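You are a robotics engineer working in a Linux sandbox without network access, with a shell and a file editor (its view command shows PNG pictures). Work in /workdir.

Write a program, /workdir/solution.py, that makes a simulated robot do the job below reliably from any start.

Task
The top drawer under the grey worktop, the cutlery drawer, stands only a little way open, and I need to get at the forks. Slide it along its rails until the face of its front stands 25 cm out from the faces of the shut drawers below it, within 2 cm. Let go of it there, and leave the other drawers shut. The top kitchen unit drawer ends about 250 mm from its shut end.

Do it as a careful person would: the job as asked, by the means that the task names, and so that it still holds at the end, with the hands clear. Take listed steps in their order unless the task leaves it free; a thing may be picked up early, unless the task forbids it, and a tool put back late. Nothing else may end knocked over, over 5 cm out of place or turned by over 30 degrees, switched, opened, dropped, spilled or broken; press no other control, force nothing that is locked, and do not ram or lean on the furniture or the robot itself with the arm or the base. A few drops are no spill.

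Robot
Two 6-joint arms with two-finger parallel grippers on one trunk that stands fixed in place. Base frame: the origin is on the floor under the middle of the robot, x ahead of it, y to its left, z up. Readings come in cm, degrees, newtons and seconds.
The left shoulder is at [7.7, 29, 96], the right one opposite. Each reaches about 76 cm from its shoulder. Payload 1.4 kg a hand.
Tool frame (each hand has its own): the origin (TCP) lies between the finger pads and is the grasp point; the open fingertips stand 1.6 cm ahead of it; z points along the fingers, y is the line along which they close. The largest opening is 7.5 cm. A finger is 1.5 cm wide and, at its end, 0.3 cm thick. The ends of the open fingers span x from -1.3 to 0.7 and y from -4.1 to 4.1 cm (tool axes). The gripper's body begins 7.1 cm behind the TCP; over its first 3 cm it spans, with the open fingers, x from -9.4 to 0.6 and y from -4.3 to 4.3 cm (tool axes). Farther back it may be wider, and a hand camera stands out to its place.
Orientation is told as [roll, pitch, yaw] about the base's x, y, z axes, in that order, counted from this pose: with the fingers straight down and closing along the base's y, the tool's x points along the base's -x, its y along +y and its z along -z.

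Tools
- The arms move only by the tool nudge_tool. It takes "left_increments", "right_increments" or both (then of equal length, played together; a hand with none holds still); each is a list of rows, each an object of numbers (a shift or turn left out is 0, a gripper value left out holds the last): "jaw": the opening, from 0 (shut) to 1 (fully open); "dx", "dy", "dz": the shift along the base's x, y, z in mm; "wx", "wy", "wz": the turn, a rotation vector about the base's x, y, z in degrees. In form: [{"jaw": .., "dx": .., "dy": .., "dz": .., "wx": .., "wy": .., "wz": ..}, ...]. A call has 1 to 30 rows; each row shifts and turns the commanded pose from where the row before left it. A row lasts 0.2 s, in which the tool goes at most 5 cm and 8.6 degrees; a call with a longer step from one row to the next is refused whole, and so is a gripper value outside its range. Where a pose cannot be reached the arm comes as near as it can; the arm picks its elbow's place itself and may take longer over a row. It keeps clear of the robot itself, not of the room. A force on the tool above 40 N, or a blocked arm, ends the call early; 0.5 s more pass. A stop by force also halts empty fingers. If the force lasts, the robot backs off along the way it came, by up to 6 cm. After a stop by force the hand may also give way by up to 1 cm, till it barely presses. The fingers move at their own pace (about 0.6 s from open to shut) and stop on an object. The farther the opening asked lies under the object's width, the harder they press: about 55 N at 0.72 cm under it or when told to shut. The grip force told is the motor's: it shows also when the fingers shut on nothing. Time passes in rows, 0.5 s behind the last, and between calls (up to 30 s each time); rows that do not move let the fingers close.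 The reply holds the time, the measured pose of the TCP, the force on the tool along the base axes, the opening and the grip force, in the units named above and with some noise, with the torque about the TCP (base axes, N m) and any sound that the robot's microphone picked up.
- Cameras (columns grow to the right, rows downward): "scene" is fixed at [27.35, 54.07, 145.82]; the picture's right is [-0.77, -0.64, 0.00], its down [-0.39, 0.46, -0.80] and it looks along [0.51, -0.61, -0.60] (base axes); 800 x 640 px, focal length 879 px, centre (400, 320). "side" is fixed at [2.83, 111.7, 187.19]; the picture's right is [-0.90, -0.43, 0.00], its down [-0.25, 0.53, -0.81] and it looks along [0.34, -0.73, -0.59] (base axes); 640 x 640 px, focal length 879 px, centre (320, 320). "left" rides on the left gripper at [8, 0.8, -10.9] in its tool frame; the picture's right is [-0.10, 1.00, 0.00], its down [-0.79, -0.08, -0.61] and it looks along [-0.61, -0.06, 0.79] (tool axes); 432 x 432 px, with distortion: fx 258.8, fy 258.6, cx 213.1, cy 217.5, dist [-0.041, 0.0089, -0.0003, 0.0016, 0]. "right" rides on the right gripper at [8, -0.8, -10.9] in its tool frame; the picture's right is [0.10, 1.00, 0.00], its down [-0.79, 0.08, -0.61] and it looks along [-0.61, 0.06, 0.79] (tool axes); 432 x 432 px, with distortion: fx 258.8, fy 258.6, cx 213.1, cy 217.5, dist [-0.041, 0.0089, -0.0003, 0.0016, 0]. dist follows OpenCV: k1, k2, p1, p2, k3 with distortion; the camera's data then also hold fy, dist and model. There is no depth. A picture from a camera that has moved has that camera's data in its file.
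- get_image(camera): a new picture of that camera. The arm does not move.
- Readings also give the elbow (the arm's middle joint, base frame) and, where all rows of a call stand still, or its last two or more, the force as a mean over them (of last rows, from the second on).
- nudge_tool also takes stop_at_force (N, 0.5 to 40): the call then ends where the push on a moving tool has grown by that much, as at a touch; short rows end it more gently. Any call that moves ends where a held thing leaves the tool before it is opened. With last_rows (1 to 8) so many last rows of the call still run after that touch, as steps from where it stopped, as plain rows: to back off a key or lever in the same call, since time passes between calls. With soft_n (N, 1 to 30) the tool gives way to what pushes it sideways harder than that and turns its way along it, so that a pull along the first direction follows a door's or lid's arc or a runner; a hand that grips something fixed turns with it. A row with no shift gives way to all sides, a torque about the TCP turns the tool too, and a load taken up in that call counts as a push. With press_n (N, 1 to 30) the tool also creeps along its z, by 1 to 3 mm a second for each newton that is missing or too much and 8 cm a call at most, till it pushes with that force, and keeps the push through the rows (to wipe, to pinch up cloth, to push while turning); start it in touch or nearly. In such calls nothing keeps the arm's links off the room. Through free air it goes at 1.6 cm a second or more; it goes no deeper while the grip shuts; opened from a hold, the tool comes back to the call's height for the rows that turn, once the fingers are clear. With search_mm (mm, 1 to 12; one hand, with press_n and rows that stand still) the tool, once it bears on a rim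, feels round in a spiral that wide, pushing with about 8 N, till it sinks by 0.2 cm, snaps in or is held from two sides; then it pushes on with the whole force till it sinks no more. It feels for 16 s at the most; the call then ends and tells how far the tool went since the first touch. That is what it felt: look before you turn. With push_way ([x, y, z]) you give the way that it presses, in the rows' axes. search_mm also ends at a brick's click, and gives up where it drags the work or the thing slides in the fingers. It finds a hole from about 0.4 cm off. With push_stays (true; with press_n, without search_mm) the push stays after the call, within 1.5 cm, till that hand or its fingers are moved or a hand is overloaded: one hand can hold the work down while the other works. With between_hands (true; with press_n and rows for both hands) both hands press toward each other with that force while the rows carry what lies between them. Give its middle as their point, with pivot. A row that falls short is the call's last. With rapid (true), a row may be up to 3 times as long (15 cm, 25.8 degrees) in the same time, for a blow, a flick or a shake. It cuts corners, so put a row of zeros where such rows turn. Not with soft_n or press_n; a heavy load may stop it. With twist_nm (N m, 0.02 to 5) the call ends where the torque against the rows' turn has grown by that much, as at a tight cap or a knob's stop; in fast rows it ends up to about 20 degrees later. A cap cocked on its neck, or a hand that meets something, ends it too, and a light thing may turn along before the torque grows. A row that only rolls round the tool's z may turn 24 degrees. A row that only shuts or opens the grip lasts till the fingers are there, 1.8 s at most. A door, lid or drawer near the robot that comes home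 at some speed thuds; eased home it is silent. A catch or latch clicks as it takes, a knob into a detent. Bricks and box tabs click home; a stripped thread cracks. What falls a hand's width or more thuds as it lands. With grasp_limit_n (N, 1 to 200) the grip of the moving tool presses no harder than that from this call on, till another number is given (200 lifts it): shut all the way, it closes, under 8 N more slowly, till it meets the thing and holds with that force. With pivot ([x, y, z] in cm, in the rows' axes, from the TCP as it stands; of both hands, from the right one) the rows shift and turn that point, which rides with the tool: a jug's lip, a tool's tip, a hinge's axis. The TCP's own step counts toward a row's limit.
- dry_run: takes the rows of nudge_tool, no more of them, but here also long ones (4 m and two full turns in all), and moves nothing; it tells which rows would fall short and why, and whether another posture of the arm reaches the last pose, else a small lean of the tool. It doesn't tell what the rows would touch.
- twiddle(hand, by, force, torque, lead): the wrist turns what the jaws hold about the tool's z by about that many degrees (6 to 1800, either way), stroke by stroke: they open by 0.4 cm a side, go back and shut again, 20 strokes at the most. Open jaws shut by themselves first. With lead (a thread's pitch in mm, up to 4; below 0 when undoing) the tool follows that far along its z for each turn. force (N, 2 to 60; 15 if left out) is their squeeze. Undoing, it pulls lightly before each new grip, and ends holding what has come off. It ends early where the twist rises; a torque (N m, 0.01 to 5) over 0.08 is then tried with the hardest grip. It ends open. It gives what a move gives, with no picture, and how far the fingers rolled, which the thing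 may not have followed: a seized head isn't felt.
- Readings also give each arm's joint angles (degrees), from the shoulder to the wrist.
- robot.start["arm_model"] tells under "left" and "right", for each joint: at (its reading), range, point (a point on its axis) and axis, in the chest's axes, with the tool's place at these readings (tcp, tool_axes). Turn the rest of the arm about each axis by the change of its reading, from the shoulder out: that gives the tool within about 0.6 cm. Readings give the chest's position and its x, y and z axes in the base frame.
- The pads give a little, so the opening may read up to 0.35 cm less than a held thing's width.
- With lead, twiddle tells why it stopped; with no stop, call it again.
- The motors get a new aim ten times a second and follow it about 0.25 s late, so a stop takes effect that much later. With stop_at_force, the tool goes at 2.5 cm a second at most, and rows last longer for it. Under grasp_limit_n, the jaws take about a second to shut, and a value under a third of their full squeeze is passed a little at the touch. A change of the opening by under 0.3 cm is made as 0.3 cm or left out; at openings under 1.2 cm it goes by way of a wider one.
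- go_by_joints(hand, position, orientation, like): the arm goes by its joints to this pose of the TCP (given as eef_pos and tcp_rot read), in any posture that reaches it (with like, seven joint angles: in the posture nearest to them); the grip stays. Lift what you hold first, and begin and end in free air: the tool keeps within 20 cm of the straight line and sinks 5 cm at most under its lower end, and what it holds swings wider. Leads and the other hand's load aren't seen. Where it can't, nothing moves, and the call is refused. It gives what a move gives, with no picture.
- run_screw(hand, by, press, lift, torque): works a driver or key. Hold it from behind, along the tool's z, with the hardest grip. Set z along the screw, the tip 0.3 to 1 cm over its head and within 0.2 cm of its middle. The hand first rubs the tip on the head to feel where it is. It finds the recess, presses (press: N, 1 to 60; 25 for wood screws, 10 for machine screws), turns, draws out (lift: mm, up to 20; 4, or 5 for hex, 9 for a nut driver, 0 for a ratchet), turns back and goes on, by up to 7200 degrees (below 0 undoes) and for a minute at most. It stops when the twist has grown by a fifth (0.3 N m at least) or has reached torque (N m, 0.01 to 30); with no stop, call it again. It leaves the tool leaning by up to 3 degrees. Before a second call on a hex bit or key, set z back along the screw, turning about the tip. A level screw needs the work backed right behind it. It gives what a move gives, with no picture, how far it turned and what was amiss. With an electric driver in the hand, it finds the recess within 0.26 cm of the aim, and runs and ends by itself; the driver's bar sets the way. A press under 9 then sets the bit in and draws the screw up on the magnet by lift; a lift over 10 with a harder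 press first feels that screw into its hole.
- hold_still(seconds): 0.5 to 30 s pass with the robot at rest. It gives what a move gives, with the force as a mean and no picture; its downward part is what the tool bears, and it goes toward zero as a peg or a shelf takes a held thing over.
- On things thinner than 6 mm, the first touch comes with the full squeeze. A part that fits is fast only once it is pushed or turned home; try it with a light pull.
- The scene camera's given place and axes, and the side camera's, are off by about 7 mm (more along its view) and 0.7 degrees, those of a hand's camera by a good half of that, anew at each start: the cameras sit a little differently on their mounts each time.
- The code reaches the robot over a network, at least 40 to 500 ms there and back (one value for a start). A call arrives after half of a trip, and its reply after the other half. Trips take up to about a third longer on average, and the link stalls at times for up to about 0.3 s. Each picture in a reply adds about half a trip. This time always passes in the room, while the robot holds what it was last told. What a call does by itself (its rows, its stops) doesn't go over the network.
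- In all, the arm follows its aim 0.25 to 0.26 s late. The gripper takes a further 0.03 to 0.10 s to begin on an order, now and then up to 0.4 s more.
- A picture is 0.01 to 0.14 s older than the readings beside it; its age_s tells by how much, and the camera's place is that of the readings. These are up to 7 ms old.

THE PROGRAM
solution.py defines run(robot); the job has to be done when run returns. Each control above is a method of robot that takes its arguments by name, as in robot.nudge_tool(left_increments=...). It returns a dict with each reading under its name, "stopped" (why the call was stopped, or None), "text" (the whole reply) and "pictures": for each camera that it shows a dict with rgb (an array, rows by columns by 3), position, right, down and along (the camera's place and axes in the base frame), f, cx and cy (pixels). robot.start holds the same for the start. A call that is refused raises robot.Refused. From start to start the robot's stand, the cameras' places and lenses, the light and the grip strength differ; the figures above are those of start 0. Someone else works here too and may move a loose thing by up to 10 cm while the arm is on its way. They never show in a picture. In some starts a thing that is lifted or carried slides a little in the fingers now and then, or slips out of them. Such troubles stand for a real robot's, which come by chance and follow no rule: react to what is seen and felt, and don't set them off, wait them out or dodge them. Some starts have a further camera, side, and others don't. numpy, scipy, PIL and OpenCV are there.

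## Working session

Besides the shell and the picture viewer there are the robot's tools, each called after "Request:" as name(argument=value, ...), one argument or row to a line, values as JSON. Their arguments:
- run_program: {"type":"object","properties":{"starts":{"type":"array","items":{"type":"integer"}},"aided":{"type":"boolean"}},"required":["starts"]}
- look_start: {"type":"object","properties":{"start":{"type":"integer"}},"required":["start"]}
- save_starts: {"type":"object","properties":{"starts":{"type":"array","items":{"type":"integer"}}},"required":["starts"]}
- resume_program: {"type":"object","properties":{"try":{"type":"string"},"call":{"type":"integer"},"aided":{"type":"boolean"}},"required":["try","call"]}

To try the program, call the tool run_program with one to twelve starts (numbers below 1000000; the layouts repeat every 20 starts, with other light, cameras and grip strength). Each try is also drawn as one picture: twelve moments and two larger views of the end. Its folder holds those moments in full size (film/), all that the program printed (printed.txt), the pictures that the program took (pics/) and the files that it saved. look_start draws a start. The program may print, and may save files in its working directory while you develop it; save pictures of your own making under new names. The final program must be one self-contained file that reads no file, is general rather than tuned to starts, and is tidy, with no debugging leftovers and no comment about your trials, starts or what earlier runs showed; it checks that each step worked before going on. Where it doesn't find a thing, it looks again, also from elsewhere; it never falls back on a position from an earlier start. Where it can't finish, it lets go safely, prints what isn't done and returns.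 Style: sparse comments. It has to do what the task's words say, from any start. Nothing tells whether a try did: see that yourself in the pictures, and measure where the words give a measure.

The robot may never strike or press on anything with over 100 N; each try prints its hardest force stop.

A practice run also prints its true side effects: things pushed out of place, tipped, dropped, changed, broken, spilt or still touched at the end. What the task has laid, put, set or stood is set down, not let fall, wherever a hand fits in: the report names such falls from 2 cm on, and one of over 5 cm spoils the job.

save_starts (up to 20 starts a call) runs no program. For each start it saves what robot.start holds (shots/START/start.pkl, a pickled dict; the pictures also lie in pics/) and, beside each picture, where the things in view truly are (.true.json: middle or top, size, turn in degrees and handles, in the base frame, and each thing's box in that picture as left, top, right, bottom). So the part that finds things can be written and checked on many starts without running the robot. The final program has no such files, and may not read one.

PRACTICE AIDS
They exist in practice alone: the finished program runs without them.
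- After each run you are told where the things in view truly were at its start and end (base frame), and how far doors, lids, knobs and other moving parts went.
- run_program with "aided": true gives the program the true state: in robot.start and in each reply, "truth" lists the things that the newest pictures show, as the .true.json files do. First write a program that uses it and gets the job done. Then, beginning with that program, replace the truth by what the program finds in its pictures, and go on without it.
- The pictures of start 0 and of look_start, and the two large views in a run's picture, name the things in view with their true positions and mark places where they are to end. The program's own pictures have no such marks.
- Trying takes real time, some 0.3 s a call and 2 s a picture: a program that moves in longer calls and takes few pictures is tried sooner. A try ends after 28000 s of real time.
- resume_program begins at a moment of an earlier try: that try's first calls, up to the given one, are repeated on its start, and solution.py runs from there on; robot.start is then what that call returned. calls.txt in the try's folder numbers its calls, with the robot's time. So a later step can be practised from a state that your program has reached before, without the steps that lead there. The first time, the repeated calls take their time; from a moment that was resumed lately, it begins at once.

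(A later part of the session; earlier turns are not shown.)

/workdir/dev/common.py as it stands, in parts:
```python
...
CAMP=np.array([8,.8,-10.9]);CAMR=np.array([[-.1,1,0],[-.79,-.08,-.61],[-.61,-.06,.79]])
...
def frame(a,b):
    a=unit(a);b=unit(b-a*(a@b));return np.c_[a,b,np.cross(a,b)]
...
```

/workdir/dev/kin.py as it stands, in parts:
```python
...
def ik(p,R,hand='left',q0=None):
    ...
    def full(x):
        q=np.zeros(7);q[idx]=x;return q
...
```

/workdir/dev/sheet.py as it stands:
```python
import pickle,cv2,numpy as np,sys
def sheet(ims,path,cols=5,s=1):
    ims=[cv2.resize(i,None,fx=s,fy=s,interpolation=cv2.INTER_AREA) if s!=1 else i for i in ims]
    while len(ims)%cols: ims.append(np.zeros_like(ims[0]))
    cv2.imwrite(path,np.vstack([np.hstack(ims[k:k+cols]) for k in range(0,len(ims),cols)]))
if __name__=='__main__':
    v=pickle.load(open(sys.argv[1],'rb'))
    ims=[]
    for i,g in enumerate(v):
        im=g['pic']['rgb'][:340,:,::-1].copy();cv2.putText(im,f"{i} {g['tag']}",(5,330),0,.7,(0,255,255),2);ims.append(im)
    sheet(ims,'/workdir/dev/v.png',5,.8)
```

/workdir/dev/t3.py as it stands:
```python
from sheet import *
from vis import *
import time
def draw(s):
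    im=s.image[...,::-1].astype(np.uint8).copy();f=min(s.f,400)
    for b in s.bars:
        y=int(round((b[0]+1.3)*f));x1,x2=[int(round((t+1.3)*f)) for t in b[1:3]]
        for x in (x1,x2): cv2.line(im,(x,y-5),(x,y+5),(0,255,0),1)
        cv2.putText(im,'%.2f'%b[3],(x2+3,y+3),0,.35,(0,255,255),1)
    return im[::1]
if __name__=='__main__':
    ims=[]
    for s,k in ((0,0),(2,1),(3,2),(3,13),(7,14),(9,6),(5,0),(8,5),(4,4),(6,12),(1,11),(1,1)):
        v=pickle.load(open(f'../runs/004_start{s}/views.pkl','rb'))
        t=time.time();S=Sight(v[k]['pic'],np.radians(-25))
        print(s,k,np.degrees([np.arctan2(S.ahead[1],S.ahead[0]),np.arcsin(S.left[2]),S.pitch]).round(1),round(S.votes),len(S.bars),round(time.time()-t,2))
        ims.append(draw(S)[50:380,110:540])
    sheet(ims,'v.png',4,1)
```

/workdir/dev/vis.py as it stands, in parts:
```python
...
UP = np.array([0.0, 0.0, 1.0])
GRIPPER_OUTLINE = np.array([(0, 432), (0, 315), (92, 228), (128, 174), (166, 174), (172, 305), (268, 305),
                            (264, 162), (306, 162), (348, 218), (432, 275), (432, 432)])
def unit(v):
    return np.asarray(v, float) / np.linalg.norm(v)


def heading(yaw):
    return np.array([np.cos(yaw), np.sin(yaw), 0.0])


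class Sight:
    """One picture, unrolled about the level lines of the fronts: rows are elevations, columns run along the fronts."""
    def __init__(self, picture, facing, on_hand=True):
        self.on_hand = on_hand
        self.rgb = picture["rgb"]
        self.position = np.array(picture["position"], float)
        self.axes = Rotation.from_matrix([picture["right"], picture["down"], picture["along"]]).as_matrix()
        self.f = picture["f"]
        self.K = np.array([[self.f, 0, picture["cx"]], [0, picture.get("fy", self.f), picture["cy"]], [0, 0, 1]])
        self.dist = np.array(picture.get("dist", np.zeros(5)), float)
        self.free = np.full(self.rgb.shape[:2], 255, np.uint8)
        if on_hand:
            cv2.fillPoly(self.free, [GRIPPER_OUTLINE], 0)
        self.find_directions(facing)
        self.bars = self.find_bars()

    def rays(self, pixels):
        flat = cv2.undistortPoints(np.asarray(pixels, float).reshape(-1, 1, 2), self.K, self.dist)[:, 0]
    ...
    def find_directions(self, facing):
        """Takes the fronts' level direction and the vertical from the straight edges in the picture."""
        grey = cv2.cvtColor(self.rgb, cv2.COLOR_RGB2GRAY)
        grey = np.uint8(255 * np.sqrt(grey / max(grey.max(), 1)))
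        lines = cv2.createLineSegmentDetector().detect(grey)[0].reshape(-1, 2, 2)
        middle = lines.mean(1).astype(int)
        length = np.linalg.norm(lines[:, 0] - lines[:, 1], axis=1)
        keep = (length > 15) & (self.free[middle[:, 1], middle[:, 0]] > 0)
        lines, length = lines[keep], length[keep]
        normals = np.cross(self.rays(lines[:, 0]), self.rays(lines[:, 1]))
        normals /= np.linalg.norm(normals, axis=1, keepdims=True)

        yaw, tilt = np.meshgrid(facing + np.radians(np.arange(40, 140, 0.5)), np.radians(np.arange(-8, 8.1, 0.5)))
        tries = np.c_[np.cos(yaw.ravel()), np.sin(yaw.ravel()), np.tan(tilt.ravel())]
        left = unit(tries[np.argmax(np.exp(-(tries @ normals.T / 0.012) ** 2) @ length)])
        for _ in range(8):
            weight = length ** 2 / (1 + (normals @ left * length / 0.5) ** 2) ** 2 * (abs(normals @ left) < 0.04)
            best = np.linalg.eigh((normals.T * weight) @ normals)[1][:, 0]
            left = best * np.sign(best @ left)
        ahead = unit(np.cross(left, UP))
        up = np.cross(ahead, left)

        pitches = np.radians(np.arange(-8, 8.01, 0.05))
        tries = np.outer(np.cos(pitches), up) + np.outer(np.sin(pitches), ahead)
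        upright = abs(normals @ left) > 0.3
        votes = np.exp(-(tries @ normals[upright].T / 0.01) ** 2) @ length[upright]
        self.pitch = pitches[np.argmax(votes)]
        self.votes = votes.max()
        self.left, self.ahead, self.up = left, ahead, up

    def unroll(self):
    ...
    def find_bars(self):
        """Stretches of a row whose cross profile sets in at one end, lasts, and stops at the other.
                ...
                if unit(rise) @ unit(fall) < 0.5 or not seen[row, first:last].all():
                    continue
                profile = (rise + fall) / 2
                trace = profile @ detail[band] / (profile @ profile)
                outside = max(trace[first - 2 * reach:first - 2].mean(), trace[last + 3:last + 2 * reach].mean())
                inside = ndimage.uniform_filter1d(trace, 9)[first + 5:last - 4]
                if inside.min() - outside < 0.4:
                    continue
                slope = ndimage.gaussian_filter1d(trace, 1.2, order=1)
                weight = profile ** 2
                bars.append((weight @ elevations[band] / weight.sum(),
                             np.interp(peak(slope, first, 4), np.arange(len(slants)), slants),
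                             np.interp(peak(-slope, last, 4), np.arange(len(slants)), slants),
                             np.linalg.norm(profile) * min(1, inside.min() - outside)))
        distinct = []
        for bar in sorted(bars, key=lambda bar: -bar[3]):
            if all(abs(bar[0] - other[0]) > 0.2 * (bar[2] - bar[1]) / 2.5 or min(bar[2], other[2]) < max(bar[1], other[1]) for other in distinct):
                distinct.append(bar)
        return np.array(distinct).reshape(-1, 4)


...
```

```bash
cd /workdir; cat > dev/t5.py <<'EOF'
from kin import *
from common import CAMP,CAMR,unit,frame
from vis import GRIPPER_OUTLINE
import cv2
n=np.array([-.7071,.7071,0]);u=np.array([.7071,.7071,0]);Z=np.array([0,0,1.])
CR=Rot.from_matrix(CAMR).as_matrix()
free=np.full((432,432),255,np.uint8);cv2.fillPoly(free,[GRIPPER_OUTLINE],0);free[[0,-1]]=0;free[:,[0,-1]]=0
DT=cv2.distanceTransform(free,cv2.DIST_L2,5)
def view(C,H,L=20,ang=31):
    e=H+L/2*u-C
    N=unit(np.cross(e,u))
    a=np.radians(ang)
    cam=frame(e,N)@frame([0,-np.sin(a),np.cos(a)],np.array([1.,0,0])).T
    R=cam@CR
    return C-R@CAMP,R,cam
for ex,cs in ((0,[(42,-8,20),(38,-12,6),(36,-12,12),(34,0,2),(30,14,2),(26,12,7),(40,6,18),(44,4,12),(32,16,10),(30,18,-2)]),(13,[(26,12,8),(28,12,10),(30,4,12),(30,-2,14),(26,16,4),(32,6,16),(30,10,14)])):
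  for c in cs:
    for h in ([73.6,-1.3,79.6],[66.5,-1.3,79.6]):
        H=np.array(h)+ex*n
        C=H+c[0]*n+c[1]*u+c[2]*Z
        p,R,cam=view(C,H)
        q,e=ik(p,R,q0=[20,40,0,100,-30,80,-90])
        m=[]
        for d,z in ((0,0),(12+ex,-14),(12+ex,-28.5),(12+ex,-39)):
            X=(np.array([H-d*n+z*Z+k*u for k in np.linspace(-10,10,9)])-C)@cam
            px=np.clip((X[:,:2]/X[:,2:]*259+[213,217]).astype(int),0,431)
            m.append(int(DT[px[:,1],px[:,0]].min()))
        if h[0]>70: print(ex,c,'tcp',np.array([(p-H)@n,(p-H)@u,(p-H)[2]]).round(),'margins',m,end=' ')
        print(q[[0,1,3,4,5,6]].round(),round(e,1),end=' ')
    print()
EOF
cd dev; python3 t5.py
```

```text
0 (42, -8, 20) tcp [ 30. -10.  14.] margins [46, 15, 0, 15] [ 37.   9. 145. -40. 111. -88.] 0.0 [ 47.  -2. 156. -38. 120. -83.] 0.0 
0 (38, -12, 6) tcp [ 25. -12.   4.] margins [46, 0, 17, 43] [ 45.  54. 131. -85. 126. -84.] 0.0 [ 54.  50. 141. -88. 136. -80.] 0.7 
0 (36, -12, 12) tcp [ 23. -12.   8.] margins [45, 0, 0, 28] [ 45.  40. 128. -60. 126. -84.] 0.0 [ 53.  35. 140. -64. 135. -80.] 0.0 
0 (34, 0, 2) tcp [21. -3.  1.] margins [44, 0, 35, 0] [ 26.  63. 120. -88.  95. -85.] 0.6 [ 33.  54. 135. -88. 102. -83.] 2.9 
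0 (30, 14, 2) tcp [19.  6.  1.] margins [45, 0, 18, 0] [  6.  67. 103. -76.  50. -87.] 0.0 [  7.  62. 122. -88.  51. -88.] 0.4 
0 (26, 12, 7) tcp [15.  4.  4.] margins [44, 0, 34, 0] [ 12.  56. 100. -49.  61. -94.] 0.0 [ 15.  49. 120. -62.  63. -93.] 0.0 
0 (40, 6, 18) tcp [29.  0. 13.] margins [46, 15, 14, 32] [ 11.  17. 136. -37.  71. -98.] 0.0 [ 14.   4. 152. -41.  74. -97.] 0.0 
0 (44, 4, 12) tcp [32. -1.  9.] margins [46, 6, 15, 45] [ 11.  29. 149. -73.  71. -93.] 0.0 [ 14.  25. 166. -85.  74. -92.] 0.0 
0 (32, 16, 10) tcp [22.  7.  7.] margins [46, 19, 35, 25] [   2.   45.  109.  -40.   46. -101.] 0.0 [   3.   37.  129.  -51.   47. -100.] 0.0 
0 (30, 18, -2) tcp [20.  8. -1.] margins [45, 11, 0, 0] [  0.  82.  88. -86.  37. -80.] 0.0 [ -0.  71. 111. -88.  35. -88.] 2.2 
13 (26, 12, 8) tcp [15.  4.  5.] margins [44, 27, 26, 46] [  1.  42. 129. -59.  51. -99.] 0.0 [  2.  37. 147. -71.  51. -99.] 0.0 
13 (28, 12, 10) tcp [17.  5.  6.] margins [44, 33, 30, 42] [  -1.   35.  133.  -52.   50. -103.] 0.0 [  -1.   28.  150.  -62.   50. -103.] 0.0 
13 (30, 4, 12) tcp [18. -0.  7.] margins [44, 30, 0, 10] [ 13.  29. 145. -63.  77. -96.] 0.0 [ 17.  23. 162. -74.  81. -95.] 0.0 
13 (30, -2, 14) tcp [18. -4.  8.] margins [44, 37, 0, 0] [ 25.  24. 147. -59.  98. -93.] 0.0 [ 33.  18. 162. -66. 105. -90.] 0.0 
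13 (26, 16, 4) tcp [16.  7.  2.] margins [45, 18, 17, 14] [ -6.  55. 121. -70.  34. -97.] 0.0 [ -8.  52. 139. -84.  32. -97.] 0.0 
13 (32, 6, 16) tcp [21.  1. 10.] margins [45, 42, 12, 16] [   6.   14.  146.  -42.   68. -102.] 0.0 [   8.    1.  162.  -45.   70. -101.] 0.0 
13 (30, 10, 14) tcp [19.  3.  9.] margins [45, 41, 25, 29] [   1.   22.  138.  -40.   57. -105.] 0.0 [   1.   12.  155.  -46.   57. -105.] 0.0 
```

```bash
cd /workdir; python3 - <<'EOF'
s=open('dev/vis.py').read()
s=s.replace("""        self.left, self.ahead, self.up = left, ahead, up
""","""        up = tries[np.argmax(votes)]
        self.left, self.ahead, self.up = left, np.cross(left, up), up
""")
s=s.replace("""        self.bars = self.find_bars()
""","""        self.bars = self.find_bars()
        self.stack = find_stack(self.bars)
""")
s+='''

def find_stack(bars):
    """Finds a handle that stands out over a plumb row of its like. Gives the camera's place from that handle
    (out, left, up) and how far the handle stands out from the others, all in handle lengths."""
    elevation, right, left, contrast = bars[bars[:, 3] > 0.3].T
    span = 1 / (left - right)
    places = np.c_[(span + 0.028) * np.cos(elevation), -span * (left + right) / 2, -(span + 0.028) * np.sin(elevation)]
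    best, found = 0, None
    for top, place in enumerate(places):
        gap, aside, drop = (places - place).T
        below = (abs(aside) < 0.07) & (drop > 0.4) & (drop < 3) & (gap > 0.06) & (gap < 1.9)
        for anchor in gap[below]:
            row = below & (abs(gap - anchor) < 0.08)
            score = contrast[top] + contrast[row].sum()
            if row.sum() >= 2 and score > best:
                best, found = score, (place, np.average(gap[row], weights=span[row] ** -4.0), gap[row], drop[row])
    return found
'''
open('dev/vis.py','w').write(s)
EOF
cat > dev/t6.py <<'EOF'
from sheet import *
from vis import *
np.set_printoptions(precision=2,suppress=True,linewidth=170)
n=np.array([-1,1,0])/2**.5;u=np.array([1,1,0])/2**.5
from collections import defaultdict
E=defaultdict(list)
for s in range(10):
    v=pickle.load(open(f'../runs/004_start{s}/views.pkl','rb'));SS=[]
    for k,g in enumerate(v):
        if k not in(0,1,2,3,4,5,6,11,12,13,14):continue
        t=g['truth'][0];S=Sight(g['pic'],np.radians(-25))
        if S.stack is None: continue
        E[k].append(S.stack[1]*20-t['now']);SS.append((k,S))
    def fit(SS,shut=True):
        def res(x):
            B=np.c_[-heading(x[3]),np.cross(UP,heading(x[3])),UP]
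            return np.concatenate([(x[:3]+x[4]*B@(S.stack[0]+[S.stack[1] if shut else .6,0,0])-S.position-x[5:8]@S.axes)/.3 for S in SS]+[x[5:8]/.4,[(x[3]-np.mean([np.arctan2(S.ahead[1],S.ahead[0]) for S in SS]))/.04]])
        x=least_squares(res,[70,0,80,-.7,20,0,0,0],loss='soft_l1').x
        return np.array([x[4],np.degrees(x[3])])
    print(s,[k for k,S in SS],fit([S for k,S in SS if k<2]),fit([S for k,S in SS if k<6]),fit([S for k,S in SS if k<7]),fit([S for k,S in SS if k<7],False),fit([S for k,S in SS]))
for k in sorted(E):print(k,np.array(E[k]))
EOF
cd dev; python3 t6.py
```

```text
0 [0, 1, 6, 11] [ 19.8 -44.4] [ 19.8 -44.4] [ 19.6  -45.07] [ 18.73 -45.78] [ 19.57 -45.1 ]
1 [1, 2, 6, 11, 13, 14] [ 17.3  -43.98] [ 19.45 -43.99] [ 21.12 -44.94] [ 20.71 -44.64] [ 20.5  -46.86]
2 [0, 1, 6, 11, 14] [ 19.98 -43.9 ] [ 19.98 -43.9 ] [ 20.22 -44.29] [ 20.08 -44.48] [ 20.09 -44.77]
3 [0, 1, 2, 6, 11, 14] [ 19.82 -45.38] [ 20.05 -45.31] [ 20.36 -45.97] [ 20.23 -45.9 ] [ 20.22 -46.17]
4 [0, 1, 6, 13] [ 20.82 -45.1 ] [ 20.82 -45.1 ] [ 19.78 -45.05] [ 19.51 -45.22] [ 20.41 -43.58]
5 [0, 1, 6, 11, 14] [ 20.17 -42.5 ] [ 20.17 -42.5 ] [ 20.18 -43.72] [ 20.   -44.41] [ 20.06 -44.54]
6 [0, 1, 6, 11, 13] [ 20.85 -44.18] [ 20.85 -44.18] [ 20.15 -43.9 ] [ 19.91 -44.3 ] [ 20.65 -42.29]
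7 [0, 1, 2, 5, 6, 11, 13, 14] [ 19.77 -43.76] [ 19.65 -44.49] [ 19.98 -45.11] [ 19.97 -44.92] [ 19.87 -45.76]
8 [0, 1, 6, 11, 14] [ 19.86 -44.22] [ 19.86 -44.22] [ 19.93 -45.07] [ 19.87 -44.52] [ 19.8  -45.02]
9 [0, 1, 6, 11, 14] [ 20.41 -43.45] [ 20.41 -43.45] [ 20.32 -43.89] [ 20.15 -43.88] [ 20.13 -44.14]
0 [-0.06 -0.22 -0.29 -0.34  0.21  0.1  -0.34 -0.72 -0.28]
1 [-2.12 -0.83 -0.49 -0.53 -0.55 -0.37 -0.54 -0.24 -0.42 -0.52]
2 [-0.92 -0.29 -0.29]
5 [-0.25]
6 [-0.05 -0.15 -0.17 -0.07  0.08 -0.08  0.06 -0.16 -0.18 -0.06]
11 [ 0.2   0.14 -0.03  0.13  0.13 -0.06 -0.06 -0.14 -0.14]
13 [-0.52 10.98 10.69 -0.1 ]
14 [-0.3  -0.11 -0.29 -0.45 -0.35 -0.32 -0.47]
```

```bash
cd /workdir; cat > dev/t7.py <<'EOF'
from t3 import *
np.set_printoptions(precision=2,suppress=True,linewidth=170)
ims=[]
for s,k in ((0,1),(1,0),(0,14),(4,14),(4,11),(4,13),(0,2),(2,5)):
    v=pickle.load(open(f'../runs/004_start{s}/views.pkl','rb'))
    S=Sight(v[k]['pic'],np.radians(-25))
    print(s,k,np.degrees([np.arctan2(S.ahead[1],S.ahead[0]),np.arcsin(S.left[2]),S.pitch]).round(1),round(S.votes),S.stack)
    ims.append(draw(S)[70:330,110:540])
sheet(ims,'v.png',4,1)
EOF
cd dev; python3 t7.py
```

```text
0 1 [-44.    2.8   0.9] 1183 (array([ 2.85, -0.21,  1.16]), np.float64(0.49395591632731567), array([0.48, 0.49, 0.52]), array([1.39, 0.66, 1.94]))
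1 0 [-44.4  -4.8   2.9] 433 None
0 14 [-43.6   2.7   0.3] 842 None
4 14 [-46.1   2.3  -2.2] 1153 None
4 11 [-45.2   3.1  -1.7] 449 None
4 13 [-46.    3.1  -1.8] 920 (array([0.98, 0.05, 0.4 ]), np.float64(1.772276747906614), array([1.78, 1.77, 1.76]), array([0.41, 1.67, 1.14]))
0 2 [-43.7   2.5  -0.5] 1131 None
2 5 [-43.6  -1.1   1.7] 1009 None
```

View /workdir/dev/v.png

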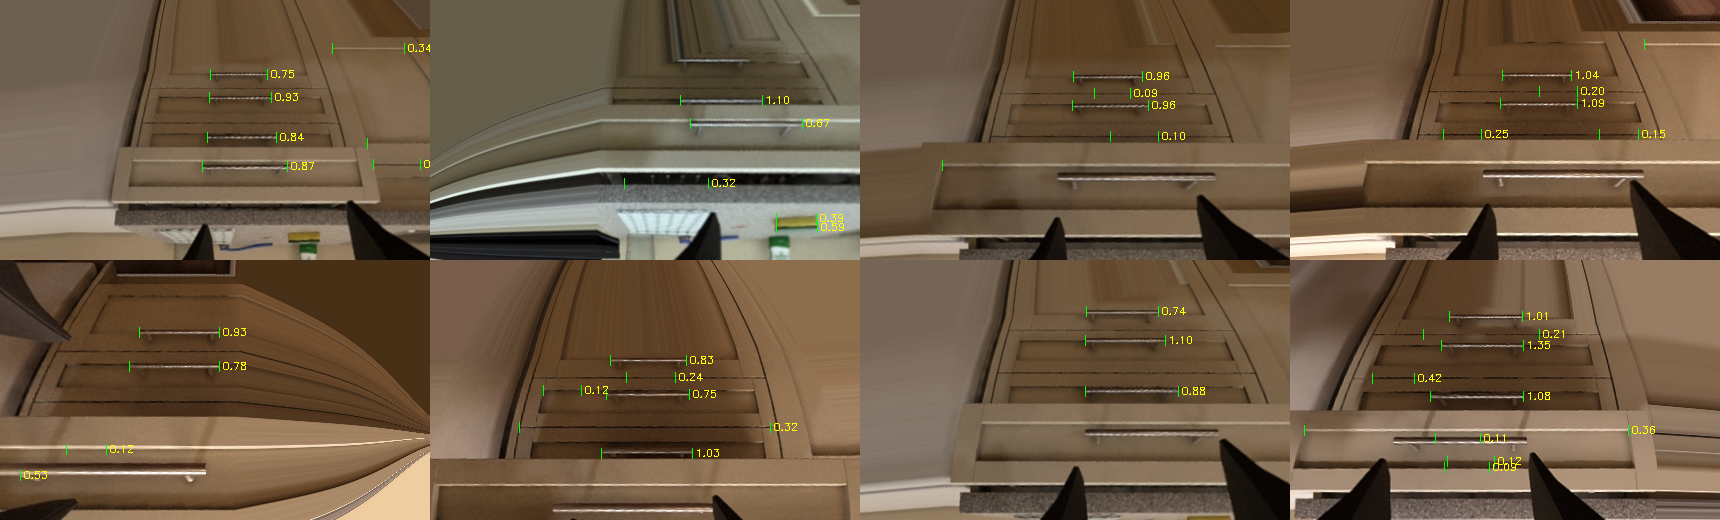

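```bash
cd /workdir; python3 - <<'EOF'
s=open('dev/vis.py').read()
a=s.index("                slope = ndimage.gaussian_filter1d(trace, 1.2, order=1)")
b=s.index("                             np.linalg.norm(profile) * min")
s=s[:a]+"""                weight = profile ** 2
                bars.append((weight @ elevations[band] / weight.sum(),
                             np.interp(bar_end(image[band], first, 1), np.arange(len(slants)), slants),
                             np.interp(bar_end(image[band], last, -1), np.arange(len(slants)), slants),
"""+s[b:]
s+='''

def bar_end(strip, near, inward):
    """The column at which a strip stops looking like the plain front beside the bar."""
    columns = near + inward * np.arange(-10, 13)
    strip = strip[:, columns] - strip[:, columns].mean(0) * KK
    change = np.linalg.norm(strip - strip[:, 1:6].mean(1, keepdims=True), axis=(0, 2))
    level = (np.median(change[13:]) + np.median(change[:6]) * FF) / 2
    i = 6 + int(np.argmax(change[6:] > level))
    return columns[i - 1] + inward * np.clip((level - change[i - 1]) / max(change[i] - change[i - 1], 1e-6), 0, 1)
KK=1;FF=.5
'''
open('dev/vis.py','w').write(s)
EOF
cat > dev/t8.py <<'EOF'
from sheet import *
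import vis
from vis import *
np.set_printoptions(precision=2,suppress=True,linewidth=170)
from collections import defaultdict
V=[pickle.load(open(f'../runs/004_start{s}/views.pkl','rb')) for s in range(10)]
for vis.KK,vis.FF in ((1,.5),(0,.5),(1,1)):
  E=defaultdict(list)
  for s in range(10):
    for k,g in enumerate(V[s]):
        if k not in(0,1,2,5,6,11,14):continue
        t=g['truth'][0];S=Sight(g['pic'],np.radians(-25))
        if S.stack is None: continue
        E[k].append(S.stack[1]*20-t['now'])
  print(vis.KK,vis.FF)
  for k in sorted(E):print(k,np.array(E[k]))
EOF
cd dev; python3 t8.py
```

```text
1 0.5
0 [ 0.44  0.07 -0.08  0.26  0.53  0.51  0.25  0.07  0.17]
1 [-0.04  0.03  0.3   0.26 -0.18  0.58 -0.22  0.17  0.31 -0.14]
2 [-0.2  -0.02 -0.04]
5 [0.07]
6 [-0.01  0.02 -0.14  0.16  0.32  0.06  0.14 -0.4  -0.01  0.16]
11 [ 0.3   0.33  0.14  0.18  0.02  0.28  0.01 -0.22 -0.  ]
14 [ 0.36  0.37 -0.07 -0.25 -0.3   0.2   0.18]
0 0.5
0 [ 0.37 -0.04 -0.15  0.27  0.56  0.47  0.22  0.13  0.15]
1 [-0.56 -0.01  0.19  0.22 -0.28  0.52 -0.32  0.13  0.17 -0.19]
2 [-0.18 -0.01 -0.06]
5 [0.05]
6 [-0.01 -0.03 -0.45  0.12  0.34  0.04  0.09 -0.51 -0.02  0.03]
11 [ 0.28  0.26  0.12  0.12  0.03  0.17  0.07 -0.3   0.07]
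14 [ 0.39  0.32 -0.13 -0.29 -0.35  0.17  0.19]
1 1
0 [ 0.54 -0.54 -0.07  0.32  0.59  0.59  0.3   0.11  0.21]
1 [ 0.01  0.06  0.34  0.3  -0.15 -0.22 -0.15  0.2   0.38 -0.11]
2 [-0.17 -0.01 -0.  ]
5 [0.12]
6 [ 0.01  0.05 -0.13  0.17  0.34  0.09  0.16 -0.38  0.02  0.17]
11 [ 0.34  0.37  0.16  0.21  0.06  0.32  0.03 -0.18  0.03]
14 [ 0.42  0.42 -0.03 -0.2  -0.29  0.28  0.22]
```

```bash
cd /workdir; cat > dev/core.py <<'EOF'
"""Slides the open top drawer by its bar handle until it stands 25 cm out from the shut drawers below.

The left hand's camera measures how far the top handle stands out from the like handles under it.
Lengths are in cm. A place "at the drawer" is (out, left, up) from the middle of the top handle.
"""
import cv2
import numpy as np
from scipy import ndimage
from scipy.optimize import least_squares
from scipy.spatial.transform import Rotation

GOAL = 25.0
GOOD_ENOUGH = 1.0
ROUNDS = 4

UP = np.array([0.0, 0.0, 1.0])
FINGERS_DOWN = np.diag([-1.0, 1.0, -1.0])
LEFT_SHOULDER = np.array([7.7, 29.0, 96.0])
RIGHT_REST = np.array([27.0, -33.0, 104.0])
# The open gripper in its own camera's picture, with room for the play of the mount.
GRIPPER_OUTLINE = np.array([(0, 432), (0, 315), (92, 228), (128, 174), (166, 174), (172, 305), (268, 305),
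                            (264, 162), (306, 162), (348, 218), (432, 275), (432, 432)])
ABOVE_FINGERS = np.array([0.0, -0.34, 1.0])
BAR_SLIMNESS = 0.028
GRASP_DIP = np.radians(20)
GRASP_JAW = 0.8


class Unfinished(Exception):
    pass


def unit(vector):
    return np.asarray(vector, float) / np.linalg.norm(vector)


def direction(heading, dip=0.0):
    return np.array([np.cos(heading) * np.cos(dip), np.sin(heading) * np.cos(dip), -np.sin(dip)])


def frame(first, second):
    first = unit(first)
    second = unit(second - first * (first @ second))
    return np.column_stack([first, second, np.cross(first, second)])


def drawer_axes(facing):
    ahead = direction(facing)
    return np.column_stack([-ahead, np.cross(UP, ahead), UP])


def camera_axes(picture):
    return Rotation.from_matrix(np.column_stack([picture["right"], picture["down"], picture["along"]])).as_matrix()


class Sight:
    """A hand camera's picture, levelled by its own straight edges, and the bars that show in it."""

    def __init__(self, picture, facing):
        self.rgb = picture["rgb"]
        self.position = np.array(picture["position"], float)
        self.camera = camera_axes(picture)
        self.f = picture["f"]
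        self.lens = np.array([[self.f, 0, picture["cx"]], [0, picture.get("fy", self.f), picture["cy"]], [0, 0, 1]])
        self.dist = np.array(picture.get("dist", np.zeros(5)), float)
        self.free = np.full(self.rgb.shape[:2], 255, np.uint8)
        cv2.fillPoly(self.free, [GRIPPER_OUTLINE], 0)
        self.axes = self.find_axes(facing)
        bars = np.empty((0, 4)) if self.axes is None else self.find_bars()
        elevation, right, left, self.contrast = bars.T
        span = 1 / (left - right)
        # Where the camera is from each bar, in lengths of that bar.
        self.places = np.column_stack([(span + BAR_SLIMNESS) * np.cos(elevation), -span * (left + right) / 2,
                                       -(span + BAR_SLIMNESS) * np.sin(elevation)])
        self.place, self.gap = self.find_open_drawer()

    def rays(self, pixels):
        flat = cv2.undistortPoints(np.array(pixels, float).reshape(-1, 1, 2), self.lens, self.dist)[:, 0]
        return np.column_stack([flat, np.ones(len(flat))]) @ self.camera.T

    def find_axes(self, facing):
        """The fronts' out, left and up as the arm's readings would have them, from vanishing directions."""
        grey = cv2.cvtColor(self.rgb, cv2.COLOR_RGB2GRAY)
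        lines = cv2.createLineSegmentDetector().detect(np.uint8(255 * np.sqrt(grey / max(grey.max(), 1))))[0]
        if lines is None:
            return None
        lines = lines.reshape(-1, 2, 2)
        length = np.linalg.norm(lines[:, 0] - lines[:, 1], axis=1)
        middle = np.clip(lines.mean(1).astype(int), 0, np.array(grey.shape[::-1]) - 1)
        keep = (length > 15) & (self.free[middle[:, 1], middle[:, 0]] > 0)
        if keep.sum() < 6:
            return None
        lines, length = lines[keep], length[keep]
        normals = np.cross(self.rays(lines[:, 0]), self.rays(lines[:, 1]))
        normals /= np.linalg.norm(normals, axis=1, keepdims=True)

        headings, dips = np.meshgrid(facing + np.radians(np.arange(45, 135, 0.5)), np.radians(np.arange(-10, 10, 0.5)))
        tries = direction(headings.ravel(), dips.ravel()).T
        left = tries[np.argmax(np.exp(-(tries @ normals.T / 0.012) ** 2) @ length)]
        for _ in range(8):
            miss = normals @ left
            weight = (length / (1 + (2 * miss * length) ** 2)) ** 2 * (abs(miss) < 0.04)
            best = np.linalg.eigh((normals.T * weight) @ normals)[1][:, 0]
            left = best if best @ left > 0 else -best

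        _, up, out = frame(left, UP).T
        leans = np.radians(np.arange(-10, 10, 0.05))
        tries = np.outer(np.cos(leans), up) + np.outer(np.sin(leans), out)
        upright = abs(normals @ left) > 0.3
        votes = np.exp(-(tries @ normals[upright].T / 0.01) ** 2) @ length[upright]
        if votes.max() > 80:
            up = tries[np.argmax(votes)]
        return np.column_stack([np.cross(up, left), left, up])

    def unroll(self):
        """The picture on a cylinder about the fronts' level direction: a row to an elevation, a column to a slant."""
        out, left, up = self.axes.T
        elevations = np.arange(-1.3, 0.6, 1 / self.f)
        slants = np.arange(-1.3, 1.3, 1 / self.f)
        radial = np.outer(np.sin(elevations), up) - np.outer(np.cos(elevations), out)
        rays = (radial[:, None] + slants[None, :, None] * left) @ self.camera
        x, y = np.moveaxis(rays[..., :2] / np.maximum(rays[..., 2:], 0.05), 2, 0)
        k1, k2, p1, p2, k3 = self.dist
        r2 = x * x + y * y
        gain = 1 + r2 * (k1 + r2 * (k2 + r2 * k3))
        columns = self.lens[0, 0] * (x * gain + 2 * p1 * x * y + p2 * (r2 + 2 * x * x)) + self.lens[0, 2]
        rows = self.lens[1, 1] * (y * gain + 2 * p2 * x * y + p1 * (r2 + 2 * y * y)) + self.lens[1, 2]
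        maps = np.float32(np.clip(columns, -9, 9999)), np.float32(np.clip(rows, -9, 9999))
        image = cv2.remap(np.float32(self.rgb), *maps, cv2.INTER_LINEAR, borderMode=cv2.BORDER_REPLICATE)
        seen = (cv2.remap(self.free, *maps, cv2.INTER_NEAREST) > 0) & (r2 < 2)
        return image, seen, elevations, slants

    def find_bars(self):
        """Stretches of a row whose cross profile sets in at one end, lasts, and stops at the other.

        Each is its elevation, the slants of its right and left ends, and its contrast.
        """
        image, seen, elevations, slants = self.unroll()
        half, reach = 5, 6
        blue = np.log(image[..., 2] + 15)
        detail = blue - ndimage.gaussian_filter1d(blue, 3, axis=0)
        mean = ndimage.uniform_filter1d(detail, 2 * reach - 1, axis=1)
        step = np.roll(mean, -reach, 1) - np.roll(mean, reach, 1)
        energy = np.sqrt(ndimage.gaussian_filter1d(step ** 2, 2.5, axis=0))
        clear = ndimage.minimum_filter(seen, (5, 15), mode="constant")
        clear[:half] = clear[-half:] = clear[:, :3 * reach] = clear[:, -3 * reach:] = False
        ends = np.argwhere((energy == ndimage.maximum_filter(energy, (5, 9))) & (energy > 0.06) & clear)

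        bars = []
        for first_row, first in ends:
            for last_row, last in ends[(abs(ends[:, 0] - first_row) <= 3) & (ends[:, 1] > first + 35)]:
                row = (first_row + last_row) // 2
                band = slice(row - half, row + half + 1)
                rise, fall = step[band, first], -step[band, last]
                if unit(rise) @ unit(fall) < 0.5 or not seen[row, first:last].all():
                    continue
                profile = (rise + fall) / 2
                trace = profile @ detail[band] / (profile @ profile)
                beside = max(trace[first - 2 * reach:first - 2].mean(), trace[last + 3:last + 2 * reach].mean())
                lasting = ndimage.uniform_filter1d(trace, 9)[first + 5:last - 4].min() - beside
                contrast = np.linalg.norm(profile) * min(1, lasting)
                if lasting > 0.4 and contrast > 0.3:
                    bars.append((np.average(elevations[band], weights=profile ** 2),
                                 slants[0] + self.bar_end(image[band], first, 1) / self.f,
                                 slants[0] + self.bar_end(image[band], last, -1) / self.f, contrast))
        distinct = []
        for bar in sorted(bars, key=lambda bar: -bar[3]):
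            if all(abs(bar[0] - other[0]) > 0.08 * (bar[2] - bar[1]) or bar[2] < other[1] or bar[1] > other[2]
                   for other in distinct):
                distinct.append(bar)
        return np.reshape(distinct, (-1, 4))

    @staticmethod
    def bar_end(strip, near, inward):
        """The column at which a strip stops looking like the plain front beside the bar."""
        columns = near + inward * np.arange(-10, 13)
        strip = strip[:, columns] - strip[:, columns].mean(0)
        change = np.linalg.norm(strip - strip[:, 1:6].mean(1, keepdims=True), axis=(0, 2))
        level = np.median(change[13:]) / 2 + np.median(change[:6]) / 4
        i = 6 + int(np.argmax(change[6:] > level))
        return columns[i - 1] + inward * np.clip((level - change[i - 1]) / max(change[i] - change[i - 1], 1e-6), 0, 1)

    def find_open_drawer(self):
        """The camera's place from a bar that stands out over a plumb row of its like, and how far it stands out."""
        best, found = 0, (None, None)
        for place, contrast in zip(self.places, self.contrast):
            gap, aside, drop = (self.places - place).T
            below = (abs(aside) < 0.07) & (drop > 0.4) & (drop < 3) & (gap > 0.06) & (gap < 1.8)
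            for anchor in gap[below]:
                row = below & (abs(gap - anchor) < 0.08)
                score = contrast + self.contrast[row].sum()
                if row.sum() >= 2 and score > best:
                    weights = np.linalg.norm(self.places[row], axis=1) ** -4
                    best, found = score, (place, np.average(gap[row], weights=weights))
        return found


class Drawer:
    """Where the drawer is and how large its handle, fitted to the camera's places over all sights."""

    def __init__(self, sight):
        self.sights, self.gaps = [], []
        self.add(sight)

    def add(self, sight):
        if sight.place is None:
            return False
        sights = self.sights + [sight]
        cameras = np.array([s.position for s in sights])
        places = np.array([s.place + [s.gap, 0, 0] for s in sights])
        out = np.mean([s.axes[:, 0] for s in sights], axis=0)
        facing = np.arctan2(-out[1], -out[0])

        def misses(x):
            return x[:3] + x[4] * places @ drawer_axes(x[3]).T - cameras

        # The handle's usual length only stands in until a second sight gives the scale.
        usual = 18.0
        x = least_squares(lambda x: np.r_[misses(x).ravel() / 0.3, (x[3] - facing) / 0.04, (x[4] - usual) / 8],
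                          np.r_[cameras[0] - usual * drawer_axes(facing) @ places[0], facing, usual]).x
        if self.sights and (abs(misses(x)).max() > 1.3 or not 8 < x[4] < 40):
            return False
        self.sights = sights
        self.shut, self.facing, self.length = x[:3], x[3], x[4]
        self.axes = drawer_axes(self.facing)
        self.gaps.append(sight.gap)
        self.expected = sight.gap
        return True

    def agreeing(self):
        """The gaps seen since the drawer was last touched that agree with the newest."""
        gaps = self.length * np.array(self.gaps)
        return gaps[abs(gaps - gaps[-1:]) < 1.2]

    def opening(self):
        return float(np.median(self.agreeing()))

    def moved(self, distance):
        self.gaps = []
        self.expected += distance / self.length

    def at(self, place=(0, 0, 0)):
        return self.shut + self.axes @ np.add(place, [self.length * self.expected, 0, 0])

    def skew(self, sight=None):
        """Turns true directions into those of the arm's readings."""
        return (sight or self.sights[-1]).axes @ self.axes.T


class Arm:
    def __init__(self, robot, hand):
        self.robot, self.hand, self.reading = robot, hand, robot.start
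        self.at_handle = False
        picture = robot.start["pictures"][hand]
        self.camera_offset = self.tool.T @ (picture["position"] - self.position)
        self.camera_turn = self.tool.T @ camera_axes(picture)

    @property
    def position(self):
        return np.array(self.reading[f"{self.hand}_eef_pos"], float)

    @property
    def tool(self):
        return Rotation.from_euler("xyz", self.reading[f"{self.hand}_tcp_rot"], degrees=True).as_matrix() @ FINGERS_DOWN

    @property
    def width(self):
        return self.reading[f"{self.hand}_width"]

    @property
    def holds_bar(self):
        return 0.5 < self.width < 2.5

    def play(self, rows):
        for first in range(0, len(rows), 30):
            self.reading = self.robot.nudge_tool(**{f"{self.hand}_increments": rows[first:first + 30]})
            if self.reading["stopped"]:
                return False
        return True

    def shift(self, by, turn=(0, 0, 0), step=3.0):
        count = int(max(1, np.ceil(np.linalg.norm(by) / step), np.ceil(np.linalg.norm(turn) / 7)))
        row = dict(zip(("dx", "dy", "dz", "wx", "wy", "wz"), (np.r_[10 * by, turn] / count).tolist()))
        return self.play([row] * count + [{"dx": 0.0}])

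    def move(self, position, tool, step=3.0):
        turn = Rotation.from_matrix(tool @ self.tool.T).as_rotvec(degrees=True)
        return self.shift(position - self.position, turn, step)

    def set_jaw(self, jaw):
        self.play([{"jaw": jaw}] * 2)

    def look(self, position, camera, facing):
        tool = camera @ self.camera_turn.T
        if not self.move(position - tool @ self.camera_offset, tool):
            raise Unfinished(f"the arm was stopped on its way ({self.reading['stopped']})")
        return Sight(self.robot.get_image(camera=self.hand)["pictures"][self.hand], facing)

    def let_go(self):
        if self.at_handle:
            self.set_jaw(GRASP_JAW)
            if self.width < 4:
                self.set_jaw(1.0)
            if self.width < 4:
                raise Unfinished("the fingers do not open")
            self.shift(-8 * self.tool[:, 2], step=1.5)
            self.at_handle = False
            self.set_jaw(1.0)


def aim_level(way):
    """Camera axes with the camera under the gripper and that way just clear of the fingertips."""
    return frame(way, np.cross(UP, way)) @ frame(ABOVE_FINGERS, np.array([1.0, 0, 0])).T


def survey(arm, drawer, wanted):
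    """Looks from places spread before the drawer, far ones first, until enough sights agree on its opening."""
    views = [(50, 8), (50, -12), (35, -9), (35, 12), (42, 2), (38, 16), (40, -4)]
    for out, left in views:
        room = (LEFT_SHOULDER - drawer.at()) @ drawer.axes[:, 0] - 19
        out = max(min(out, room), 31)
        for extra_dip in (0, -6, 6):
            position = drawer.at((out, left, 0.42 * out))
            way = drawer.at() - position
            way = direction(np.arctan2(way[1], way[0]), np.arcsin(-unit(way)[2]) + np.radians(extra_dip))
            if drawer.add(arm.look(position, drawer.skew() @ aim_level(way), drawer.facing)):
                break
        if len(drawer.agreeing()) >= wanted:
            return True
    return len(drawer.agreeing()) >= 2


def find_drawer(arm):
    for dip in np.radians([23, 33, 13]):
        for heading in np.radians([-30, 0, -55, 30]):
            position = LEFT_SHOULDER + drawer_axes(heading) @ [-22, 8, 7]
            sight = arm.look(position, aim_level(direction(heading, dip)), heading)
            if sight.place is not None:
                drawer = Drawer(sight)
                if survey(arm, drawer, 5):
                    return drawer
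    raise Unfinished("no open drawer was found above shut ones")


def sight_handle(arm, drawer):
    """Looks at the handle along the fingers; gives its place in the arm's readings, and their skew there."""
    left = drawer.axes[:, 1]
    for view in ((26, 12, 7), (29, 13, 9), (27, 9, 5)):
        position = drawer.at(view)
        way = drawer.at((0, drawer.length / 2, 0)) - position
        camera = frame(way, np.cross(way, left)) @ frame([0, -0.6, 1], np.array([1.0, 0, 0])).T
        sight = arm.look(position, drawer.skew() @ camera, drawer.facing)
        offsets = drawer.length * sight.places @ drawer.axes.T
        near = np.linalg.norm(sight.position - offsets - drawer.at(), axis=1) < 3
        if near.any():
            skew = drawer.skew(sight)
            offset = offsets[np.argmax(sight.contrast * near)]
            return arm.position + skew.T @ (sight.position - arm.position) - offset, skew
    return None, None


def take_handle(arm, drawer):
    handle, skew = sight_handle(arm, drawer)
    if handle is None:
        return False
    along = direction(drawer.facing, GRASP_DIP)
    left = drawer.axes[:, 1]
    tool = skew @ np.column_stack([left, np.cross(along, left), along])
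    target = handle + 0.3 * along
    arm.set_jaw(GRASP_JAW)
    arm.at_handle = True
    for back, step in ((5, 2.0), (0, 0.8)):
        if not arm.move(target - back * along, tool, step):
            return False
    short = (target - arm.position) @ along
    if abs(short) > 0.5:
        arm.shift(short * along, step=0.5)
    if np.linalg.norm(target - arm.position) > 2.5:
        return False
    arm.set_jaw(0.0)
    return arm.holds_bar


def slide(arm, drawer, distance):
    """Moves the held handle along the rails, making up for what the soft arm trails."""
    out = drawer.axes[:, 0]
    start, done, stops = arm.position, 0.0, 0
    for _ in range(6):
        if abs(distance - done) < 0.25 or stops == 2:
            break
        stops += not arm.shift((distance - done) * out, step=0.4 if stops else 0.8)
        if not arm.holds_bar:
            break
        done = (arm.position - start) @ out
    drawer.moved(done)
    if stops == 2 and abs(done) < 1:
        raise Unfinished("the drawer does not give way")


def open_drawer(arm):
    drawer = find_drawer(arm)
    for _ in range(ROUNDS):
        if abs(GOAL - drawer.opening()) <= GOOD_ENOUGH:
            break
        distance = GOAL - drawer.opening()
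        if take_handle(arm, drawer):
            slide(arm, drawer, distance)
        else:
            drawer.moved(0)
        arm.let_go()
        if not survey(arm, drawer, 3):
            drawer = find_drawer(arm)
    if abs(GOAL - drawer.opening()) > GOOD_ENOUGH:
        raise Unfinished(f"the drawer still stands {drawer.opening():.1f} cm out")
    return drawer.opening()


def run(robot):
    left, right = Arm(robot, "left"), Arm(robot, "right")
    try:
        right.move(RIGHT_REST, right.tool)
        print(f"The top drawer stands {open_drawer(left):.1f} cm out from the shut ones.")
    except (Unfinished, robot.Refused) as reason:
        print(f"Not done: the top drawer is not known to stand {GOAL:.0f} cm out; {reason}.")
        try:
            left.let_go()
        except (Unfinished, robot.Refused) as reason:
            print(f"The left hand is not clear of the handle: {reason}.")
EOF
python3 - <<'EOF'
s=open('/workdir/dev/core.py').read()
s=s.replace("        _, up, out = frame(left, UP).T\n","        _, up, ahead = frame(left, UP).T\n").replace("np.outer(np.sin(leans), out)","np.outer(np.sin(leans), ahead)")
s=s.replace("def direction(heading, dip=0.0):","def direction(heading, dip=0.0):")
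open('/workdir/dev/core.py','w').write(s)
EOF
cat > dev/tail.py <<'EOF'


import pickle
_LOG=[];_TXT=[]
_run=run
_look,_add,_play=Arm.look,Drawer.add,Arm.play
def look(self,position,camera,facing):
    s=_look(self,position,camera,facing)
    _TXT.append(f"look miss={np.round(s.position-position,1)} turn={Rotation.from_matrix(s.camera@camera.T).magnitude()*57.3:.1f} bars={len(s.places)} gap={None if s.gap is None else round(s.gap*20,2)} q={self.reading['left_joint angles']}")
    return s
def add(self,s):
    ok=_add(self,s)
    _TXT.append(f"  add {ok} L={self.length:.2f} yaw={np.degrees(self.facing):.1f} H={np.round(self.at(),1)}")
    return ok
def play(self,rows):
    ok=_play(self,rows);r=self.reading
    if self.at_handle or not ok: _TXT.append(f"  play {len(rows)} p={self.position} F={r[self.hand+'_wrist_force']} w={self.width} stop={r['stopped']}")
    return ok
Arm.look,Drawer.add,Arm.play=look,add,play
class Spy:
    def __init__(s,r): s._r=r
    def __getattr__(s,k): return getattr(s._r,k)
    def get_image(s,camera):
        g=s._r.get_image(camera=camera);_LOG.append(g['pictures'][camera]);return g
def run(robot):
    try: _run(Spy(robot))
    finally:
        pickle.dump(_LOG,open('pics.pkl','wb'));open('log.txt','w').write('\n'.join(_TXT)+'\n')
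EOF
cat dev/core.py dev/tail.py > solution.py
cat > dev/t9.py <<'EOF'
import pickle,numpy as np,core
for s in (0,1,2):
    v=pickle.load(open(f'../runs/004_start{s}/views.pkl','rb'));D=None
    for k in (1,0,2,6,14):
        S=core.Sight(v[k]['pic'],np.radians(-35))
        if k!=6 and S.place is not None:
            ok=True
            if D is None: D=core.Drawer(S)
            else: ok=D.add(S)
            print(s,k,ok,S.place.round(2),round(S.gap*20,2),D.length.round(2),np.degrees(D.facing).round(1),D.at().round(1),D.opening())
EOF
cd dev; python3 t9.py
```

```text
0 1 True [ 2.75 -0.22  1.12] 11.96 18.0 -44.0 [70.2  2.6 81.7] 10.766565353373162
0 0 True [ 2.23 -1.01  1.21] 12.44 20.21 -44.3 [74.4 -1.1 79.3] 12.329513335526215
1 1 True [2.5  0.03 1.13] 12.03 18.0 -44.0 [63.8  2.6 81.3] 10.82912388708858
1 2 True [ 1.83 -0.52  0.74] 11.8 19.32 -44.3 [66.1 -0.  79.7] 11.510632291339999
1 14 True [ 1.55 -0.31  0.62] 24.75 19.36 -44.2 [57.3  8.6 79.6] 23.961270020677105
2 1 True [2.72 0.03 1.15] 12.3 18.0 -43.3 [66.9  0.1 81.3] 11.073955277043328
2 0 True [ 2.23 -0.75  1.25] 12.07 19.9 -44.0 [70.3 -4.1 79.1] 12.126638078270203
2 14 True [ 1.54 -0.28  0.61] 24.95 19.91 -44.5 [60.9  4.3 79.1] 24.83976125624524
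```

Request:
run_program(
  starts=[20,21,22],
)

```text
start 20: the program ran to its end; ended at 49 s after 36 calls; force stops 0; side effects: none; picture: runs/005_start20/film.png
truly, at the start (base frame, cm): top kitchen unit drawer middle [90.9, -18.6, 77.8], slid to 12.0 (shut 0.0, open 47.5)
truly, at the end (base frame, cm): top kitchen unit drawer middle [81.9, -9.6, 77.8], slid to 24.73 (shut 0.0, open 47.5)
truly, parts that move: top kitchen unit drawer slides from 0 (shut) to 475 (open) mm: 120 at the start, 120 to 247.3 on the way, 247.3 at the end; second kitchen unit drawer slides from 0 (shut) to 475 (open) mm: 0 at the start, 0 to 0 on the way, 0 at the end
The top drawer stands 25.1 cm out from the shut ones.

start 21: the program ran to its end; ended at 69 s after 52 calls; force stops 0; side effects: none; picture: runs/005_start21/film.png
truly, at the start (base frame, cm): top kitchen unit drawer middle [83.8, -18.6, 77.8], slid to 12.0 (shut 0.0, open 47.5)
truly, at the end (base frame, cm): top kitchen unit drawer middle [74.6, -9.3, 77.8], slid to 25.11 (shut 0.0, open 47.5); spoon middle [56.2, -21.6, 76.8], turned -45.0 degrees; fork middle [69.6, -8.2, 77.0], turned -45.0 degrees; fork middle [66.7, -11.1, 77.0], turned -44.0 degrees; fork middle [63.9, -14.0, 77.0], turned -43.0 degrees
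truly, parts that move: top kitchen unit drawer slides from 0 (shut) to 475 (open) mm: 120 at the start, 119.9 to 251.1 on the way, 251.1 at the end; second kitchen unit drawer slides from 0 (shut) to 475 (open) mm: 0 at the start, 0 to 0 on the way, 0 at the end
The top drawer stands 24.7 cm out from the shut ones.

start 22: the program ran to its end; ended at 42 s after 32 calls; force stops 0; side effects: none; picture: runs/005_start22/film.png
truly, at the start (base frame, cm): top kitchen unit drawer middle [87.4, -22.2, 77.8], slid to 12.0 (shut 0.0, open 47.5)
truly, at the end (base frame, cm): top kitchen unit drawer middle [78.4, -13.2, 77.8], slid to 24.65 (shut 0.0, open 47.5); spoon middle [60.1, -25.5, 76.8], turned -45.0 degrees
truly, parts that move: top kitchen unit drawer slides from 0 (shut) to 475 (open) mm: 120 at the start, 120 to 246.5 on the way, 246.5 at the end; second kitchen unit drawer slides from 0 (shut) to 475 (open) mm: 0 at the start, 0 to 0 on the way, 0 at the end
The top drawer stands 25.5 cm out from the shut ones.
```

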